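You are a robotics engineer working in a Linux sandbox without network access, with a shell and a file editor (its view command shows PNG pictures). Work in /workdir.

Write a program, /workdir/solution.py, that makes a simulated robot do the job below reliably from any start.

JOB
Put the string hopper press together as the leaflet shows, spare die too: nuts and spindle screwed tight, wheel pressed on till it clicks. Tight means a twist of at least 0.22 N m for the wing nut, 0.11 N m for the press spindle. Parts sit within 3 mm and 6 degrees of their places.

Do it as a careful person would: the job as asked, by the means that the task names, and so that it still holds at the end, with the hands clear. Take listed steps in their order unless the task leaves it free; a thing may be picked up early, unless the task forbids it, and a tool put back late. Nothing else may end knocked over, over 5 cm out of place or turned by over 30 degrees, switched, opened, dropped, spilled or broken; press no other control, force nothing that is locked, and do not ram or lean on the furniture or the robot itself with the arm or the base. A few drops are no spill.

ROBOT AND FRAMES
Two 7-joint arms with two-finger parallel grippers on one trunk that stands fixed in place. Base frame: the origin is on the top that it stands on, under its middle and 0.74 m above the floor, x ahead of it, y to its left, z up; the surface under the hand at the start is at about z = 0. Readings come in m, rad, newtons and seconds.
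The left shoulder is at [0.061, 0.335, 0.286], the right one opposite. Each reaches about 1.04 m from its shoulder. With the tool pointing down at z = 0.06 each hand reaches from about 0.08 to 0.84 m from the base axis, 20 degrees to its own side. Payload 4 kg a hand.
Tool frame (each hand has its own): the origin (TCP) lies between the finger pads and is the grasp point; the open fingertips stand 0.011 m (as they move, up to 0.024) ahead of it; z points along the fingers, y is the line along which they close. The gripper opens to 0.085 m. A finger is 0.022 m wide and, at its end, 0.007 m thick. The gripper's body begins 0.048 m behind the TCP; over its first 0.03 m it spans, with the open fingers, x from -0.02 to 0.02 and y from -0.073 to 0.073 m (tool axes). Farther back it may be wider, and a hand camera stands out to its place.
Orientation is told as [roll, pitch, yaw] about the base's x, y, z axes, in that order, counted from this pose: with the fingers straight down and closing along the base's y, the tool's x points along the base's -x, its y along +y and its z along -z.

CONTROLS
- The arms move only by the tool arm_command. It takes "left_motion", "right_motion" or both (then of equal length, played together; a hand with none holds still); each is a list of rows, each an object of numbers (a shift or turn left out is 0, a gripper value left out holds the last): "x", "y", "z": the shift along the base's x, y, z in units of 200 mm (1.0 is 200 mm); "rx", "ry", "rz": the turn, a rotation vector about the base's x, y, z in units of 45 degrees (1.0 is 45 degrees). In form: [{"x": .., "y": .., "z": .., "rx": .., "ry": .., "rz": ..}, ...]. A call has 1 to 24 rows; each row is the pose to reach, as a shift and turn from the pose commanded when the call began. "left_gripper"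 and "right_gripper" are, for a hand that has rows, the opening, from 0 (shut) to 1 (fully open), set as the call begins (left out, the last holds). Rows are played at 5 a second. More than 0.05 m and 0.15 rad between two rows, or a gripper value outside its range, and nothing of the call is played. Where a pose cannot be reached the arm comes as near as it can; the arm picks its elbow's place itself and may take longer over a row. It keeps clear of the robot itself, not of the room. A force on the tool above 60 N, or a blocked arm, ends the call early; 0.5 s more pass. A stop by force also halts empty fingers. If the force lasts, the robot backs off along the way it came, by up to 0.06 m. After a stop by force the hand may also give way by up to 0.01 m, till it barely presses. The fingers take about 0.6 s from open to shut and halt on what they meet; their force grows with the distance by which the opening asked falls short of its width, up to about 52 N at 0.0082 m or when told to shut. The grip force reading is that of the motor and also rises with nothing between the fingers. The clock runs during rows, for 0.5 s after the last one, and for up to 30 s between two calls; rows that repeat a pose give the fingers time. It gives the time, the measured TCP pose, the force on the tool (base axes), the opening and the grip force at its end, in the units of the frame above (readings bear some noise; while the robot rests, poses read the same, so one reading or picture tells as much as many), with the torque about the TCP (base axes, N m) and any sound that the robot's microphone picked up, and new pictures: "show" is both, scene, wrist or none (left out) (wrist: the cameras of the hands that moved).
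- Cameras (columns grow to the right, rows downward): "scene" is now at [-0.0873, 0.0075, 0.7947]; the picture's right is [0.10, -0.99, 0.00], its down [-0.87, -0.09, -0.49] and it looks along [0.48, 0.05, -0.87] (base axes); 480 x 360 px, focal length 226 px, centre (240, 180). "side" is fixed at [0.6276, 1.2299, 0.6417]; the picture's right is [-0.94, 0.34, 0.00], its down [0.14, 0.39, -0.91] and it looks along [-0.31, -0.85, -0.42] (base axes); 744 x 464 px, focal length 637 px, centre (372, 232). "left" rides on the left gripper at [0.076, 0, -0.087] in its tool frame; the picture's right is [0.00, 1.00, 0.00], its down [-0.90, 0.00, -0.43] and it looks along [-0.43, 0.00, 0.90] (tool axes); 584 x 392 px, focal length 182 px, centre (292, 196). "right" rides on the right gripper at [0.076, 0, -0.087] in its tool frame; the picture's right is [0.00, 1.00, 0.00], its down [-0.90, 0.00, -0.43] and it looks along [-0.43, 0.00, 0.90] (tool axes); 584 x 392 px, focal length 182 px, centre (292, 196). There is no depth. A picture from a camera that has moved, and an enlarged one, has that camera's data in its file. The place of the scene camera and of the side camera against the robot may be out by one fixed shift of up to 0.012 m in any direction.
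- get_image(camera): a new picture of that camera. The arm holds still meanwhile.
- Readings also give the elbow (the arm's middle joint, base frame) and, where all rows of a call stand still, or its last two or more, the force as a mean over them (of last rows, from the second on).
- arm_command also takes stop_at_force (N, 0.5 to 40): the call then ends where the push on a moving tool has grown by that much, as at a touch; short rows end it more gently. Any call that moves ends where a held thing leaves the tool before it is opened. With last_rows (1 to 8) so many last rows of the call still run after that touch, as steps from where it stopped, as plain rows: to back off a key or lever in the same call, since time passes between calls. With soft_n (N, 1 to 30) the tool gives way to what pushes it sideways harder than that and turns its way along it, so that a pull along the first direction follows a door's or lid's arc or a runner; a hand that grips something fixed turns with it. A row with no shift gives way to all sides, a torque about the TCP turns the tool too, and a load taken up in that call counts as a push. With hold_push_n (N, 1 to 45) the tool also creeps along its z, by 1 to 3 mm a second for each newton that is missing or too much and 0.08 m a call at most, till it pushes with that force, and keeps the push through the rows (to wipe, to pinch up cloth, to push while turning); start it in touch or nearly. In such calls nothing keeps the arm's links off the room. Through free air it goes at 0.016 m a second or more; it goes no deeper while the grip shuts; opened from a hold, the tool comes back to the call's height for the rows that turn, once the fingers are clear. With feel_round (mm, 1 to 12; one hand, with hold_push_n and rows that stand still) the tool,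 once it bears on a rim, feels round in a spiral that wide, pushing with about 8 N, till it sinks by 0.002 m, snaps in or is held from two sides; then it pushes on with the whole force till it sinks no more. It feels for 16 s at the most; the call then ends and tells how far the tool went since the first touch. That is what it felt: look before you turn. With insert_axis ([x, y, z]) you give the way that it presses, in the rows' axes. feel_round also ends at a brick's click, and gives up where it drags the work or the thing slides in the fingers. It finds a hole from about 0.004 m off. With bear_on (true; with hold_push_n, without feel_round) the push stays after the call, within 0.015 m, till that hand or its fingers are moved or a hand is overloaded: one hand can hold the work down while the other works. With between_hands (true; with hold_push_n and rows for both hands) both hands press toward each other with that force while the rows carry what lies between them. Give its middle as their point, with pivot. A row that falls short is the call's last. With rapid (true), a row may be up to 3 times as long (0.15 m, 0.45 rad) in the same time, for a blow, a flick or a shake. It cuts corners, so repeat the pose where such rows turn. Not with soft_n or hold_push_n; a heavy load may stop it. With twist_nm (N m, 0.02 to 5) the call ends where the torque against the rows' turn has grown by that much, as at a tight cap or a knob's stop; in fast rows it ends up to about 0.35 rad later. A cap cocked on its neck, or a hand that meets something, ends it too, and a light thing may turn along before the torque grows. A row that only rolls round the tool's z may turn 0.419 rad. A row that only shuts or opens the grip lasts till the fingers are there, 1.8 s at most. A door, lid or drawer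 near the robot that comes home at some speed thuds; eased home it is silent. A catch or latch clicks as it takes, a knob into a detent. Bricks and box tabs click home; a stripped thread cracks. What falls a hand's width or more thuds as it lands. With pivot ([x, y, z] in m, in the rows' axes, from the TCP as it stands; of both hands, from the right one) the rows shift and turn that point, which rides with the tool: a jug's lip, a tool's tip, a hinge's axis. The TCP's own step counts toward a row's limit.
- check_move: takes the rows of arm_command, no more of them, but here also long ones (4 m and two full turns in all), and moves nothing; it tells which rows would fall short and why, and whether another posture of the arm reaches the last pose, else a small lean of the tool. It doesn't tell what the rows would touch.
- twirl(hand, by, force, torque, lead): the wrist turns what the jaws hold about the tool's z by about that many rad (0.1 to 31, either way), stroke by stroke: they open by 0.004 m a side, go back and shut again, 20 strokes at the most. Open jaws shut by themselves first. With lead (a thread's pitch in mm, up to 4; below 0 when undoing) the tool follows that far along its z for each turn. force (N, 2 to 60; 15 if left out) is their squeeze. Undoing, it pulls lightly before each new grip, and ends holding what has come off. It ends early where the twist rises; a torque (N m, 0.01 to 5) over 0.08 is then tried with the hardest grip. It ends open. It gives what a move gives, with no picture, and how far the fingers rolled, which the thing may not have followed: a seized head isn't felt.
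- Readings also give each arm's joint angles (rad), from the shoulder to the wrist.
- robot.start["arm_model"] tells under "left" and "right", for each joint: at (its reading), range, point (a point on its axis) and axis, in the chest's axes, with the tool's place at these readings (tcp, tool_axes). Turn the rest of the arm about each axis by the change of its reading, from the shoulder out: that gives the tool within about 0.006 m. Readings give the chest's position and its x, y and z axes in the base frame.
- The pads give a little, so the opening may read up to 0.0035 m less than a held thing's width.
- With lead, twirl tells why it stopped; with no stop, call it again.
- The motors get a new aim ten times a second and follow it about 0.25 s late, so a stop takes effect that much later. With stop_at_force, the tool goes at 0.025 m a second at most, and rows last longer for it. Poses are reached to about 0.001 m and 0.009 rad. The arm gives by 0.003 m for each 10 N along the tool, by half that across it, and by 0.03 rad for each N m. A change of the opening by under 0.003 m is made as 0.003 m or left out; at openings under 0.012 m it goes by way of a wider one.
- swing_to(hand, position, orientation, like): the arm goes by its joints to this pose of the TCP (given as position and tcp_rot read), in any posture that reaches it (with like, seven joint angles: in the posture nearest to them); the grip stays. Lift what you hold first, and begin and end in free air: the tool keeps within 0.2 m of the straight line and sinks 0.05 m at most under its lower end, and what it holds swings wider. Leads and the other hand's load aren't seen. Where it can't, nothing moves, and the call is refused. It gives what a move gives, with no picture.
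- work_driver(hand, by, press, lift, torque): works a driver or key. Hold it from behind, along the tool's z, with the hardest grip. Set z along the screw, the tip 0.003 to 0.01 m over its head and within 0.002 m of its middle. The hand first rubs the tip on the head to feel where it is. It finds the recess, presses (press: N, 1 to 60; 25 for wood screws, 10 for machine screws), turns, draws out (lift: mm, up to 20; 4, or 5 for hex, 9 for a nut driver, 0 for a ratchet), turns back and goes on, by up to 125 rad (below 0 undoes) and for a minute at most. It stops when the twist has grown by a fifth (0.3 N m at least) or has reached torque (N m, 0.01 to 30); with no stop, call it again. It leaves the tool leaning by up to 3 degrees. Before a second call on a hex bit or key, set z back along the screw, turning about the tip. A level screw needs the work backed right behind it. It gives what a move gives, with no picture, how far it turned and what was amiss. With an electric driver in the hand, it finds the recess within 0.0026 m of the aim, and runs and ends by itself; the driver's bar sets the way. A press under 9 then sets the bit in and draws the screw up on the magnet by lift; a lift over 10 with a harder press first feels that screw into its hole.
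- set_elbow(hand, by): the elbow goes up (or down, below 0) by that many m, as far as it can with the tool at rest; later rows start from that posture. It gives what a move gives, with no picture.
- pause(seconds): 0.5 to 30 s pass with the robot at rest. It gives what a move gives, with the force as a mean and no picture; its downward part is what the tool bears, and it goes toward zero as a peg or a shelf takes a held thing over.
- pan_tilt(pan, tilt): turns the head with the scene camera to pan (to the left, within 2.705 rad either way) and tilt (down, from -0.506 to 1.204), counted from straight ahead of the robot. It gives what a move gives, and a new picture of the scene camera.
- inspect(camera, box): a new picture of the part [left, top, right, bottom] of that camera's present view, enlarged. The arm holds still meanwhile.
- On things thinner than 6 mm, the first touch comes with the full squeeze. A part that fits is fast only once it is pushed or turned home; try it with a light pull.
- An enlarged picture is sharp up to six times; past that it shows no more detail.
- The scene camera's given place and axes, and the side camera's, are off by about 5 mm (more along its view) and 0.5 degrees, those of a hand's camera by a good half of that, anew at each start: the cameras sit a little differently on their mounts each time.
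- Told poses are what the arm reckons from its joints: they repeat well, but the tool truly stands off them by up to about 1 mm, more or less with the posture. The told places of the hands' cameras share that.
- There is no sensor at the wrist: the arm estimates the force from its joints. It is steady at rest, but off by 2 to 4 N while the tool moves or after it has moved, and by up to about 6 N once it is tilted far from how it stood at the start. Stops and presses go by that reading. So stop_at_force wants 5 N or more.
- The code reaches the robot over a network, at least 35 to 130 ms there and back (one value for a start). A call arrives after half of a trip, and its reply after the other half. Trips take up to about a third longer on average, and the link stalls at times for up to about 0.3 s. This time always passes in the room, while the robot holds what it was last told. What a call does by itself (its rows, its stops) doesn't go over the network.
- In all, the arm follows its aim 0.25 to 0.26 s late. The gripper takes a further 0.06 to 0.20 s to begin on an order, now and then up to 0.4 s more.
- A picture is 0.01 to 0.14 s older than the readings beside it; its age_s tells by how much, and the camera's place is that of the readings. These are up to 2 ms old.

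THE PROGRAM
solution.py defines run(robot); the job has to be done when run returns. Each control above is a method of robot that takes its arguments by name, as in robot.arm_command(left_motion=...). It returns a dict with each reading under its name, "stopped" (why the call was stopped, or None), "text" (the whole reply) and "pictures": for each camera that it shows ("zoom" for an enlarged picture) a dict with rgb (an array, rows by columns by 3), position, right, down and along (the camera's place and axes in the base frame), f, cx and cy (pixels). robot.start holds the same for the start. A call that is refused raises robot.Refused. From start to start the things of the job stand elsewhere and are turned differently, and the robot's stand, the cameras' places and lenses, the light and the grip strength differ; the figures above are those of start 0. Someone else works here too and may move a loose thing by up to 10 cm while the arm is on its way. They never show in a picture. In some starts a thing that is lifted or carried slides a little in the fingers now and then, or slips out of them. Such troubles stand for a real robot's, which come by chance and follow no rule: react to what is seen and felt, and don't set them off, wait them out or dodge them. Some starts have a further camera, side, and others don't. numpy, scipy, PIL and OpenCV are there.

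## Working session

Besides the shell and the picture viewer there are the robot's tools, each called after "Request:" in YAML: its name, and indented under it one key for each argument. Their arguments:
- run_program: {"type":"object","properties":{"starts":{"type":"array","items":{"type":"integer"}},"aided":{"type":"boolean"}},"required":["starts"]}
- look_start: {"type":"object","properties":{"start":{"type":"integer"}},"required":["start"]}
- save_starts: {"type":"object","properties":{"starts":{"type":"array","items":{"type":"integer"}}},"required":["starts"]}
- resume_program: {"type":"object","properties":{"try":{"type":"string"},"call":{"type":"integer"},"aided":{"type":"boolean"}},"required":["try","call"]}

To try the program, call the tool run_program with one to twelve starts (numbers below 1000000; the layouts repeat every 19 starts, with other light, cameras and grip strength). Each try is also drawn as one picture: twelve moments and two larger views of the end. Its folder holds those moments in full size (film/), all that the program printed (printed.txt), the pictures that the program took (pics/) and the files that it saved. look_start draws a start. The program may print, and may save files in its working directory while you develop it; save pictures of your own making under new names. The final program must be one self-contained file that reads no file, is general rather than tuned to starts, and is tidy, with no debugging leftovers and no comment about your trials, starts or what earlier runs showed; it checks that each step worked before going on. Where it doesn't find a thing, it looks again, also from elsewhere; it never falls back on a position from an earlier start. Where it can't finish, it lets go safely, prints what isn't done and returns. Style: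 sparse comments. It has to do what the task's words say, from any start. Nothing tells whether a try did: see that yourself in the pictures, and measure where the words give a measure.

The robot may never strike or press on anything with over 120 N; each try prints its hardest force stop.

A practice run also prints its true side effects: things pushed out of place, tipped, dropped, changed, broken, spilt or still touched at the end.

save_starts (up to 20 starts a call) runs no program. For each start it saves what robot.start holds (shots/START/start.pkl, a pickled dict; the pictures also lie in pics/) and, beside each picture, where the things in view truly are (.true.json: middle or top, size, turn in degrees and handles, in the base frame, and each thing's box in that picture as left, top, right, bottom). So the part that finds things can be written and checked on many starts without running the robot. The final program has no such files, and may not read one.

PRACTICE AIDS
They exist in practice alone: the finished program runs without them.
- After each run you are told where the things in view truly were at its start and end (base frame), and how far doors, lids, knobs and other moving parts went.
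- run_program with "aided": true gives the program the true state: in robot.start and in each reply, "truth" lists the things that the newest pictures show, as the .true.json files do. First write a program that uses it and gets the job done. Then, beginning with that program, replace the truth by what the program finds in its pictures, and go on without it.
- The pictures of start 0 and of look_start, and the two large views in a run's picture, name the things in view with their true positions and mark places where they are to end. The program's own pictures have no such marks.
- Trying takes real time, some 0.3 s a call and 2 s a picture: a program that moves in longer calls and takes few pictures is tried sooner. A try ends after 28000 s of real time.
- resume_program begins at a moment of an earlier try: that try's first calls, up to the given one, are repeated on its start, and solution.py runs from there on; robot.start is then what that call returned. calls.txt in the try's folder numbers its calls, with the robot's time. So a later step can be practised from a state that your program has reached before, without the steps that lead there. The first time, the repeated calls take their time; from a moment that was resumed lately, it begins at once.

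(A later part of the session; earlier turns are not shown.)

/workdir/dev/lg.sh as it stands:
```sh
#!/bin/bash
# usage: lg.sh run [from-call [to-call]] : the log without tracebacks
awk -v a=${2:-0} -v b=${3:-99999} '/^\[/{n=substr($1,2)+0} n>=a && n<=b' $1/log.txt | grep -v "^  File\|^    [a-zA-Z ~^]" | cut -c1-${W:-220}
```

```bash
cd /workdir; ls; ls dev dev/src; wc -l dev/src/*; W=200 dev/lg.sh runs/040_start66 520 760 | head -150
```

```text
__pycache__
dev
pics
runs
shots
solution.py
start0
dev:
aid.py
ba.py
build.sh
cam0.pkl
collect1.py
collect2.py
collect3.py
fuzz.py
kin0.py
lg.sh
lib0.py
meas.py
off.py
plans.py
resume.sh
sheet.py
show.py
src
src_036
src_038
src_039
st.py
sum.sh
t1.py
t2.py
t3.py
trace.py

dev/src:
00_head.py
10_shapes.py
20_body.py
30_motion.py
40_vision.py
45_search.py
50_grips.py
60_cell.py
65_planning.py
70_handling.py
75_fastening.py
80_job.py
   123 dev/src/00_head.py
   251 dev/src/10_shapes.py
   161 dev/src/20_body.py
   318 dev/src/30_motion.py
   207 dev/src/40_vision.py
   178 dev/src/45_search.py
   181 dev/src/50_grips.py
   168 dev/src/60_cell.py
   180 dev/src/65_planning.py
   234 dev/src/70_handling.py
    92 dev/src/75_fastening.py
   169 dev/src/80_job.py
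  2262 total
[520 t=889]     arm_c l [-0.4 -0.  -0.   0.2 -0.1  0.5]  -> [347.4 -65.7 203.8] F [-0.1 -1.1  0.5] T [28.  9. -2.] o 49.6 ff 0.1 j7 -0.443  
[521 t=891]     arm_c l [0 0 0 0 0 0] {'left_gripper': 0.0} -> [347.4 -66.2 203.8] F [ 0.8 -3.   0.6] T [17. -2. -9.] o 18.1 ff 41.3 j7 -0.443  
[522 t=898]     arm_c l [   0.     0.     0.     0.9    1.1 -180. ] {'twist_nm': 0.5} -> [347.2 -66.1 203.3] F [ 1.7 -5.2 -0.8] T [11.  1.  8.] o 18.1 ff 41.7 j7 2.375  
[523 t=899]     arm_c l [0 0 0 0 0 0] {'left_gripper': 0.588} -> [347.2 -66.  203.2] F [ 0.  -1.2 -0.7] T [20.  7.  7.] o 49.6 ff 0.1 j7 2.375  
[523 t=899] TWIST 0.01
[524 t=899] upright wing nut score 0.59 n 275 d [ 0.2  0.2 -1.1] foot 165.9 yaw 24 tilt 0.0
[525 t=903]     arm_c l [  0.    0.    0.   -1.5  -0.6 181. ]  -> [347.  -65.6 203.9] F [-0.2 -0.2  0.5] T [10.  6.  9.] o 49.6 ff 0.1 j7 -0.452  
[526 t=904]     arm_c l [ 1.   0.4 -1.6 -0.   0.7 -0.1]  -> [348.3 -65.  202.9] F [-0.2 -0.4  0.8] T [10. -1. 14.] o 49.6 ff 0.1 j7 -0.445  
[527 t=906]     arm_c l [0 0 0 0 0 0] {'left_gripper': 0.0} -> [348.5 -65.4 202.1] F [ 0.3 -1.5  1.8] T [12.  3. 11.] o 18.1 ff 41.7 j7 -0.445  
[528 t=911]     arm_c l [   0.     0.     0.    -0.8   -1.3 -180. ] {'twist_nm': 0.5} -> [346.5 -66.2 201.3] F [ 0.1 -4.2 -0.1] T [17. 20. 15.] o 18.1 ff 41.4 j7 2.402  
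[529 t=912]     arm_c l [0 0 0 0 0 0] {'left_gripper': 0.588} -> [348.1 -64.5 202.5] F [ 0.1 -1.6  0. ] T [28. -9. 15.] o 49.6 ff 0.2 j7 2.405  
[529 t=912] TWIST 0.00
[530 t=912] upright wing nut score 0.57 n 246 d [-0.  -0.2 -0.5] foot 165.4 yaw 23 tilt 0.0
[531 t=916]     arm_c l [  0.    0.    0.    1.9   1.8 179.6]  -> [347.9 -64.6 202.2] F [ 0.5 -0.9 -0.1] T [10. 10.  2.] o 49.6 ff 0.1 j7 -0.426  
[532 t=917]     arm_c l [ 0.1 -0.8 -0.4  0.4 -0.8 -0.3]  -> [348.2 -65.6 201.6] F [ 1.2 -1.2 -0.6] T [13. 32. -5.] o 49.6 ff 0.2 j7 -0.44  
[533 t=918]     arm_c l [0 0 0 0 0 0] {'left_gripper': 0.0} -> [348.3 -65.4 201.7] F [ 1.8 -0.5 -0.1] T [10. 37. -6.] o 18.1 ff 42.2 j7 -0.44  
[534 t=923]     arm_c l [   0.     0.     0.    -0.2    0.5 -179.9] {'twist_nm': 0.5} -> [347.5 -65.8 201.4] F [ 0.7 -0.6 -0.3] T [14. 14.  7.] o 16.7 ff 41.3 j7 1.51 STOP stopped in row 17 (left hand
[535 t=924]     arm_c l [ 0.  0.  0. -0.  0. -4.]  -> [347.5 -65.8 201.4] F [ 0.2 -1.8 -0.3] T [26. 12. 52.] o 17.3 ff 41.4 j7 1.553  
[536 t=924]     arm_c l [ 0.  0.  0. -0.  0. -4.]  -> [347.5 -65.9 201.4] F [ 0.4 -1.6 -0.7] T [15.  7. 45.] o 17.3 ff 41.5 j7 1.607  
[537 t=925]     arm_c l [ 0.  0.  0. -0.  0. -4.]  -> [347.5 -66.  201.4] F [-0.3 -0.8 -1. ] T [13. -2. 61.] o 17.3 ff 41.7 j7 1.669  
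[538 t=926]     arm_c l [ 0.  0.  0. -0.  0. -4.]  -> [347.5 -66.  201.4] F [ 0.  -2.2  0.1] T [43. 23. 65.] o 17.3 ff 42.0 j7 1.735  
[539 t=927]     arm_c l [ 0.  0.  0. -0.  0. -4.]  -> [347.4 -66.  201.4] F [ 0.7 -1.  -0.5] T [ 0. 11. 75.] o 17.3 ff 42.0 j7 1.789  
[540 t=928]     arm_c l [0 0 0 0 0 0] {'left_gripper': 0.588} -> [347.4 -66.  201.4] F [ 1.8 -1.6 -1.4] T [34. 34. -1.] o 50.3 ff 0.0 j7 1.813  
[540 t=928] TWIST 0.76
[541 t=931]     arm_c l [ 0.1 -0.2 60.   0.   0.   0. ] {'stop_at_force': 12} -> [347.8 -66.  262. ] F [ 0.2 -1.  -2.2] T [23.  4. -9.] o 50.3 ff 0.1 j7 1.749  
[542 t=931] upright wing nut score 0.63 n 280 d [-0.5 -0.5  0.5] foot 165.9 yaw 93 tilt 0.0
[542 t=931] ==== STEP 13 press spindle
[542 t=931] plan press spindle cpu 0.7 from [149.7  90.1  24.7] to top bridge [355.7  13.3 161.5] left 2.22 w 30 z [-0.87, 0.0, -0.5] at [13.6  0.  51.9]
[543 t=933]     arm_c l [0 0 0 0 0 0] {'left_gripper': 0.562} -> [347.7 -66.1 261.5] F [-0.2 -1.3 -1.6] T [32.  1. -3.] o 47.1 ff 0.1 j7 1.74  
[544 t=934]     swing l   -> [316.  -70.8 302.7] F [ 1.4 -0.5 -0.7] T [ 38.  35. -13.] o 47.1 ff 0.0 j7 1.634  
[545 t=938]     swing l   -> [165.9  43.3  90.2] F [ 2.1 -2.8  1.7] T [22. -4.  9.] o 47.1 ff 0.1 j7 0.506  
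[546 t=938] sight_loose press spindle [546] score 0.04 n 366 d [ 4.  -0.3  0.2] r [0. 0. 5.] at [153.7  89.8  24.9] tilt 90.0
[546 t=938] !!!! SETBACK the press spindle is not where it was seen
[547 t=939]     arm_c l [0 0 0 0 0 0] {'left_gripper': 1.0} -> [166.   43.2  90.2] F [ 2.2 -2.7  1.5] T [21. -2. 11.] o 85.1 ff 0.1 j7 0.506  
[548 t=942]     swing l   -> [225.2  84.5 295.9] F [ 0.6 -0.6 -1.6] T [ 18.   9. -11.] o 85.1 ff 0.0 j7 1.408  
[550 t=944]     swing l   -> [226.  184.4 296.3] F [-0.1 -1.9  1.2] T [ 39. -12. -16.] o 85.1 ff 0.0 j7 1.426  
[551 t=944] update press spindle [549, 551] score 0.08 n 170 d [-1.9  0.2  0.2] r [0.  0.  3.3] at [147.8  90.3  24.9] tilt 90.0
[551 t=944] find_parts ['press spindle'] [549, 551] cpu 2 
  found      press spindle 0.31 [56.8 57.2 73.1] tilt 72
[551 t=944] ==== STEP 13 press spindle
[551 t=944] plan press spindle cpu 1.2 from [56.8 57.2 73.1] to mat [296.4 360.1  10. ] right 6.02 w 8 z [-1.0, 0.0, -0.0] at [19.5  0.  20. ]
[552 t=948]     arm_c r [0 0 0 0 0 0] {'right_gripper': 0.311} -> [ 260.1 -666.2  358.5] F [3.3 1.1 1.1] T [-10.  24.  -8.] o 26.8 ff 0.0 j7 -0.735  
[553 t=950]     swing l   -> [283.6 674.1 357.9] F [ 1.1 -1.8 -0.2] T [44.  0. 21.] o 85.1 ff 0.0 j7 1.429  
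[554 t=952]     swing r   -> [ 249.  -617.2  366.2] F [ 2.  -0.4  1.6] T [ -3.  20. -16.] o 26.8 ff 0.0 j7 -0.75  
[555 t=955]     swing r   -> [ 562.6 -231.4  471. ] F [ 2.4  1.4 -0.3] T [-20. -11.  22.] o 26.8 ff 0.1 j7 -0.583  
[556 t=958]     swing r   -> [637.1  72.7 543.4] F [1.  1.2 1.8] T [-27. -19.  -4.] o 26.8 ff 0.1 j7 -0.497  
[557 t=961]     swing r   -> [450.5 262.  316.6] F [1.9 0.4 0.8] T [ 1.  3. -2.] o 26.8 ff 0.1 j7 -0.337  
[558 t=964]     swing r   -> [ 43.3  89.8 175.4] F [1.  1.3 2.1] T [-13.   9. -21.] o 26.8 ff 0.1 j7 -0.192  
[559 t=965]     swing r   -> [ 43.7  90.1 145.1] F [2.6 0.4 3. ] T [  8.  14. -27.] o 26.8 ff 0.1 j7 -0.215  
[560 t=965] sight_loose press spindle [560] score 0.14 n 163 d [-4.1 -4.1  2.7] r [16.2  6.6  0.7] at [52.7 53.1 75.8] tilt 90.0
[560 t=965] !!!! SETBACK the press spindle is not where it was seen
[561 t=966]     arm_c l [0 0 0 0 0 0] {'left_gripper': 1.0} -> [284.  673.8 357.9] F [ 1.1 -1.6 -0.4] T [37. -1. 15.] o 85.1 ff 0.1 j7 1.429  
[562 t=969]     swing r   -> [ 411.1 -163.4  476.8] F [2.4 1.1 0.4] T [-17.   3. -37.] o 26.8 ff 0.0 j7 -0.232  
[563 t=973]     swing r   -> [ 282.  -674.1  358.3] F [ 1.5 -0.2  2.7] T [  7.   8. -12.] o 26.8 ff 0.1 j7 -0.255  
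[564 t=975]     swing l   -> [381.  325.4 398. ] F [ 0.1 -0.1 -0.3] T [16.  5.  7.] o 85.1 ff 0.1 j7 1.778  
[565 t=977]     swing l   -> [244.   32.8 295.8] F [1.3 0.6 0.9] T [ 5. 18.  3.] o 85.1 ff 0.0 j7 2.119  
[567 t=979]     swing l   -> [243.6 132.8 296.2] F [ 1.5 -1.5  0.9] T [44.  4. -3.] o 85.1 ff 0.1 j7 2.061  
[568 t=979] update press spindle [566, 568] score 0.22 n 114 d [-0.7 -3.6  2.9] r [16.3  6.5  0. ] at [56.1 53.7 75.9] tilt 90.0
[568 t=979] find_parts ['press spindle'] [566, 568] cpu 2 
  found      press spindle 0.25 [59.6 48.1 82.7] tilt 114
[568 t=979] ==== STEP 13 press spindle
[568 t=979] plan press spindle cpu 0.9 from [59.6 48.1 82.7] to mat [296.4 360.1  10. ] right 5.30 w 8 z [-0.71, 0.0, 0.71] at [13.8  0.   6.2]
[569 t=983]     arm_c r [0 0 0 0 0 0] {'right_gripper': 0.311} -> [ 282.1 -674.   358.4] F [ 1.4 -0.4  2.6] T [  9.   9. -16.] o 26.8 ff 0.1 j7 -0.255  
[570 t=986]     swing l   -> [283.9 673.9 357.6] F [ 2.5 -1.8 -0.6] T [34. 31. 21.] o 85.1 ff 0.1 j7 1.923  
[571 t=990]     swing r   -> [ 406.  -171.   474.9] F [ 2.4 -0.1  1.7] T [  3.  27. -30.] o 26.8 ff 0.1 j7 -0.38  
[572 t=993]     swing r   -> [ 63.5  88.3 161.4] F [2.4 0.3 6.1] T [ 29.  11. -16.] o 26.8 ff 0.0 j7 -0.508  
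[573 t=993] sight_loose press spindle [573] score 0.05 n 194 d [ 2.   0.7 -6.8] r [-23.7   2.5   0.4] at [61.6 48.8 75.9] tilt 90.0
[573 t=993] !!!! SETBACK the press spindle is not where it was seen
[574 t=994]     arm_c l [0 0 0 0 0 0] {'left_gripper': 1.0} -> [283.8 674.  357.8] F [ 2.4 -1.9 -0.4] T [36. 30. 22.] o 85.1 ff 0.3 j7 1.923  
[575 t=998]     swing r   -> [ 406.2 -171.4  475.6] F [ 2.  -0.1  2.8] T [  9.  18. -34.] o 26.8 ff 0.1 j7 -0.38  
[576 t=1001]     swing r   -> [ 282.2 -674.7  357.9] F [2.5 0.7 0.7] T [-15.  27.  -4.] o 26.8 ff 0.1 j7 -0.255  
[577 t=1004]     swing l   -> [386.6 316.2 435.6] F [ 0.8  0.4 -0.5] T [ 7. 17.  0.] o 85.1 ff 0.0 j7 2.222  
[578 t=1006]     swing l   -> [250.5  -2.2 296.7] F [ 1.7 -1.1 -0.6] T [32. 26.  4.] o 85.1 ff 0.1 j7 2.466  
[580 t=1007]     swing l   -> [251.   98.3 296.2] F [ 1.6 -2.3  0.4] T [ 36.  20. -16.] o 85.1 ff 0.1 j7 2.543  
[581 t=1007] update press spindle [579, 581] score 0.27 n 110 d [-0.8 -1.7  0.1] r [-0.6  0.1  1.5] at [58.8 46.5 82.7] tilt 113.2
[581 t=1007] find_parts ['press spindle'] [579, 581] cpu 3 
  found      press spindle 0.28 [57.5 53.2 76.1] tilt 90
[581 t=1007] ==== STEP 13 press spindle
[581 t=1007] plan press spindle cpu 1.1 from [57.5 53.2 76.1] to mat [296.4 360.1  10. ] left 5.79 w 8 z [-0.97, 0.0, -0.26] at [20.7  0.  25.6]
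[582 t=1012]     arm_c l [0 0 0 0 0 0] {'left_gripper': 0.205} -> [251.   98.  296.1] F [ 1.5 -2.1  0.2] T [ 31.  17. -14.] o 17.3 ff 0.0 j7 2.543  
[583 t=1018]     swing l   -> [ 79.6  50.7 152.2] F [ 1.7 -0.8  0.3] T [ 8. 20.  9.] o 17.3 ff 0.0 j7 0.752  
[584 t=1018] sight_loose press spindle [584] score 0.02 n 95 d [-0.6  0.  -0.2] r [-0.   0.  -0.5] at [56.9 53.2 75.9] tilt 90.0
[584 t=1018] !!!! SETBACK the press spindle is not where it was seen
[585 t=1020]     arm_c l [0 0 0 0 0 0] {'left_gripper': 1.0} -> [ 79.5  50.6 152.3] F [ 1.5 -0.7  0.4] T [ 7. 17. 11.] o 85.1 ff 0.1 j7 0.752  
[586 t=1022]     swing l   -> [225.5  47.4 296.6] F [-0.1 -0.8 -1. ] T [ -2. -10.  -2.] o 85.1 ff 0.1 j7 1.312  
[588 t=1024]     swing l   -> [244.2 128.6 296.7] F [-0.3 -1.6  0.1] T [ 22. -10.   4.] o 85.1 ff 0.1 j7 1.573  
[589 t=1024] find_parts ['press spindle'] [587, 589] cpu 1
[589 t=1024] ==== STEP 13 press spindle
[589 t=1024] !!!! SETBACK the press spindle was not found
[590 t=1026]     arm_c l [0 0 0 0 0 0] {'left_gripper': 1.0} -> [243.9 128.6 296.4] F [-0.3 -1.6  0.4] T [29. -9.  3.] o 85.1 ff 0.0 j7 1.571  
[591 t=1027]     arm_c r [0 0 0 0 0 0] {'right_gripper': 1.0} -> [ 282.5 -674.5  358.3] F [2.4 0.8 0.7] T [-17.  26.  -1.] o 85.1 ff 0.0 j7 -0.255  
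[592 t=1029]     swing l   -> [396.7 367.5 332.8] F [-0.1 -3.3  0.1] T [ 49.  -7. -11.] o 85.1 ff 0.1 j7 1.487  
[593 t=1032]     swing l   -> [284.4 673.  357.9] F [ 0.7 -0.3 -0.3] T [13. 13. 17.] o 85.1 ff 0.1 j7 1.436  
[594 t=1036]     swing r   -> [ 350.8 -390.8  366.6] F [ 1.9 -0.1  2.9] T [ -4.  17. -23.] o 85.1 ff 0.1 j7 1.028  
[596 t=1040]     swing r   -> [ 350.6 -210.9  366.4] F [3.2 1.3 3.7] T [-12.  26. -23.] o 85.1 ff 0.1 j7 0.63  
[598 t=1046]     swing r   -> [350.7 -31.5 366.3] F [2.4 0.7 2.9] T [ -1.  27. -18.] o 85.1 ff 0.1 j7 0.496  
[600 t=1049]     swing r   -> [ 386.6 -347.8  543.9] F [4.  1.2 2.6] T [  0.  58. -40.] o 85.1 ff 0.0 j7 0.4  
[601 t=1052]     swing r   -> [ 281.9 -674.5  358. ] F [2.3 0.8 3. ] T [-25.  18.  -6.] o 85.1 ff 0.0 j7 0.271  
[602 t=1054]     swing l   -> [350.9 509.5 366. ] F [ 0.5  1.3 -0.4] T [-28.  21. -16.] o 85.1 ff 0.1 j7 1.614  
[604 t=1056]     swing l   -> [350.2 329.  365.8] F [ 0.7 -0.1  0. ] T [14. 26.  5.] o 85.1 ff 0.1 j7 1.358  
[606 t=1057]     swing l   -> [350.2 149.2 366.5] F [0.7 1.  0.5] T [ -4.  32. -12.] o 85.1 ff 0.2 j7 1.147  
[607 t=1057] update hand wheel [595, 597, 599, 603, 605, 607] score 0.42 n 322 d [-1.2  0.6  0.3] r [-0.   0.   0.6] at [ 251.7 -225.1   19.1] tilt 0.0
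[607 t=1057] find_parts ['press spindle'] [595, 597, 599, 603, 605, 607] cpu 6
[607 t=1057] ==== STEP 13 press spindle
[607 t=1057] !!!! SETBACK the press spindle was not found
[608 t=1064]     arm_c l [0 0 0 0 0 0] {'left_gripper': 1.0} -> [350.1 149.4 366.4] F [0.4 1.3 0.1] T [-10.  29. -11.] o 85.1 ff 0.0 j7 1.145  
[609 t=1065]     arm_c r [0 0 0 0 0 0] {'right_gripper': 1.0} -> [ 281.9 -674.4  358.2] F [2.  1.  3.1] T [-25.  14.  -7.] o 85.1 ff 0.0 j7 0.271  
[610 t=1069]     swing l   -> [284.2 673.  358.3] F [ 0.7 -0.5 -1.6] T [36.  4.  7.] o 85.1 ff 0.1 j7 0.894  
[611 t=1071]     swing r   -> [ 283.9 -300.6  366.1] F [1.2 0.6 1.7] T [-12.  12. -15.] o 85.1 ff 0.1 j7 0.775  
[613 t=1077]     swing r   -> [ 284.6 -120.9  366.4] F [ 1.7 -0.5  3.1] T [  1.   4. -34.] o 85.1 ff 0.0 j7 0.325  
[615 t=1080]     swing r   -> [284.2  59.  366. ] F [2.  0.1 1.9] T [  6.   2. -22.] o 85.1 ff 0.0 j7 0.304  
[617 t=1083]     swing r   -> [ 393.5 -294.7  558.2] F [ 2.6 -0.4  2.2] T [  1.  37. -30.] o 85.1 ff 0.0 j7 0.3  
[618 t=1086]     swing r   -> [ 281.7 -674.8  357.7] F [1.5 1.4 3. ] T [-31.  14. -10.] o 85.1 ff 0.1 j7 0.269  
[619 t=1091]     swing l   -> [284.7 598.4 366.3] F [ 1.  -0.9 -0.2] T [18. 26. -5.] o 85.1 ff 0.1 j7 2.114  
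[621 t=1093]     swing l   -> [285.  418.5 366.6] F [1.  0.1 0.1] T [ 2. 25. 11.] o 85.1 ff 0.2 j7 1.707  
[623 t=1096]     swing l   -> [284.6 238.4 366.7] F [1.4 1.3 0.5] T [ 2. 41.  2.] o 85.1 ff 0.1 j7 1.182  
[624 t=1096] update hand wheel [612, 614, 616, 620, 622, 624] score 0.47 n 307 d [-0.2  0.1  0.3] r [ 0.  -0.   0.2] at [ 251.5 -225.    19.3] tilt 0.0
[624 t=1096] find_parts ['press spindle'] [612, 614, 616, 620, 622, 624] cpu 5
[624 t=1096] ==== STEP 13 press spindle
[624 t=1096] !!!! SETBACK the press spindle was not found
[625 t=1102]     arm_c l [0 0 0 0 0 0] {'left_gripper': 1.0} -> [284.7 238.6 366.7] F [1.5 1.5 0.5] T [ 0. 43.  3.] o 85.1 ff 0.0 j7 1.182  
[626 t=1103]     arm_c r [0 0 0 0 0 0] {'right_gripper': 1.0} -> [ 281.9 -674.4  358.3] F [1.5 1.4 3. ] T [-33.  12. -13.] o 85.1 ff 0.0 j7 0.269  
[627 t=1105]     swing l   -> [284.  673.6 357.1] F [ 0.5 -1.6  0.5] T [ 28. -15.  20.] o 85.1 ff 0.1 j7 1.407  
[628 t=1108]     swing r   -> [ 272.6 -412.1  366.3] F [ 1.3 -0.5  4.2] T [ 11.  -9. -17.] o 85.1 ff 0.1 j7 1.082  
[630 t=1112]     swing r   -> [ 272.3 -231.6  366.7] F [3.3 0.5 3.1] T [ -2.  19. -24.] o 85.1 ff 0.1 j7 0.539  
[632 t=1117]     swing r   -> [272.2 -52.1 366.3] F [3.3 1.  1.9] T [-16.  24. -22.] o 85.1 ff 0.1 j7 0.229  
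[634 t=1121]     swing r   -> [ 429.2 -349.8  348.5] F [ 4.1 -0.2  3.5] T [  2.  51. -10.] o 85.1 ff 0.0 j7 0.271  
[635 t=1125]     swing r   -> [ 259.7 -667.4  358.2] F [3.6 1.7 0.9] T [-24.  39. -23.] o 85.1 ff 0.1 j7 0.302  
[636 t=1127]     swing l   -> [272.7 487.1 366.2] F [ 1.1  0.7 -0.3] T [-1. 39.  9.] o 85.1 ff 0.1 j7 1.639  
[638 t=1128]     swing l   -> [273.1 307.3 366.5] F [ 1.  -0.1  0.3] T [19. 23.  8.] o 85.1 ff 0.1 j7 1.33  
[640 t=1131]     swing l   -> [272.6 128.4 366. ] F [ 0.7  0.7 -0.2] T [-3. 12.  0.] o 85.1 ff 0.2 j7 0.874  
[641 t=1131] update hand wheel [629, 631, 633, 637, 639, 641] score 0.42 n 305 d [ 0.2 -0.1  0. ] r [ 0.  -0.  -0.4] at [ 251.7 -225.1   19.4] tilt 0.0
[641 t=1131] find_parts ['press spindle'] [629, 631, 633, 637, 639, 641] cpu 8 
  found      press spindle 0.33 [63.4 62.5 73.7] tilt 74
[641 t=1131] ==== STEP 13 press spindle
[641 t=1131] plan press spindle cpu 0.3 from [63.4 62.5 73.7] to SNATCH left 1.70 w 38 z [-0.0, -0.96, -0.27] at [ 2.4 15.  37.4]
[642 t=1141]     arm_c l [0 0 0 0 0 0] {'left_gripper': 0.569} -> [272.6 128.5 365.9] F [ 1.2  0.  -0.5] T [ 1. 13. -2.] o 48.1 ff 0.1 j7 0.876  
[643 t=1144]     swing l   -> [ 66.2  63.5 149.8] F [ 0.6 -1.3  1.3] T [22. -5. 21.] o 48.1 ff 0.0 j7 0.155  
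[644 t=1144] sight_loose press spindle [644] score 0.02 n 221 d [ 0.4 -0.2  0.1] r [-1.5 -0.7 -1.9] at [63.8 62.3 73.8] tilt 72.6
[644 t=1144] !!!! SETBACK the press spindle is not where it was seen
[645 t=1145]     arm_c l [0 0 0 0 0 0] {'left_gripper': 1.0} -> [ 66.2  63.4 149.8] F [ 0.8 -1.6  1.4] T [25. -3. 19.] o 85.1 ff 0.1 j7 0.155  
[646 t=1147]     swing l   -> [200.4  64.3 296.7] F [-1.2 -0.7 -1.2] T [  2. -24.  -2.] o 85.1 ff 0.0 j7 0.44  
[648 t=1148]     swing l   -> [200.1 163.8 296.3] F [ 1.4 -1.5  0.1] T [34. 17. 10.] o 85.1 ff 0.1 j7 0.511  
[649 t=1148] update press spindle [647, 649] score 0.21 n 142 d [ 0.6 -3.2  2.2] r [14.5  6.4 -3.2] at [64.  59.3 75.8] tilt 90.0
[649 t=1148] find_parts ['press spindle'] [647, 649] cpu 2
[649 t=1148] ==== STEP 13 press spindle
[649 t=1148] !!!! SETBACK the press spindle was not found
[650 t=1151]     arm_c l [0 0 0 0 0 0] {'left_gripper': 1.0} -> [200.1 163.7 296.3] F [ 1.4 -1.5  0.2] T [33. 17. 10.] o 85.1 ff 0.0 j7 0.511  
[651 t=1152]     arm_c r [0 0 0 0 0 0] {'right_gripper': 1.0} -> [ 260.1 -667.2  358.2] F [3.8 1.8 0.8] T [-26.  47. -23.] o 85.1 ff 0.0 j7 0.302  
[652 t=1154]     swing l   -> [364.8 367.  356.5] F [ 0.6 -1.4 -0.1] T [29. 21.  8.] o 85.1 ff 0.0 j7 0.476  
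```

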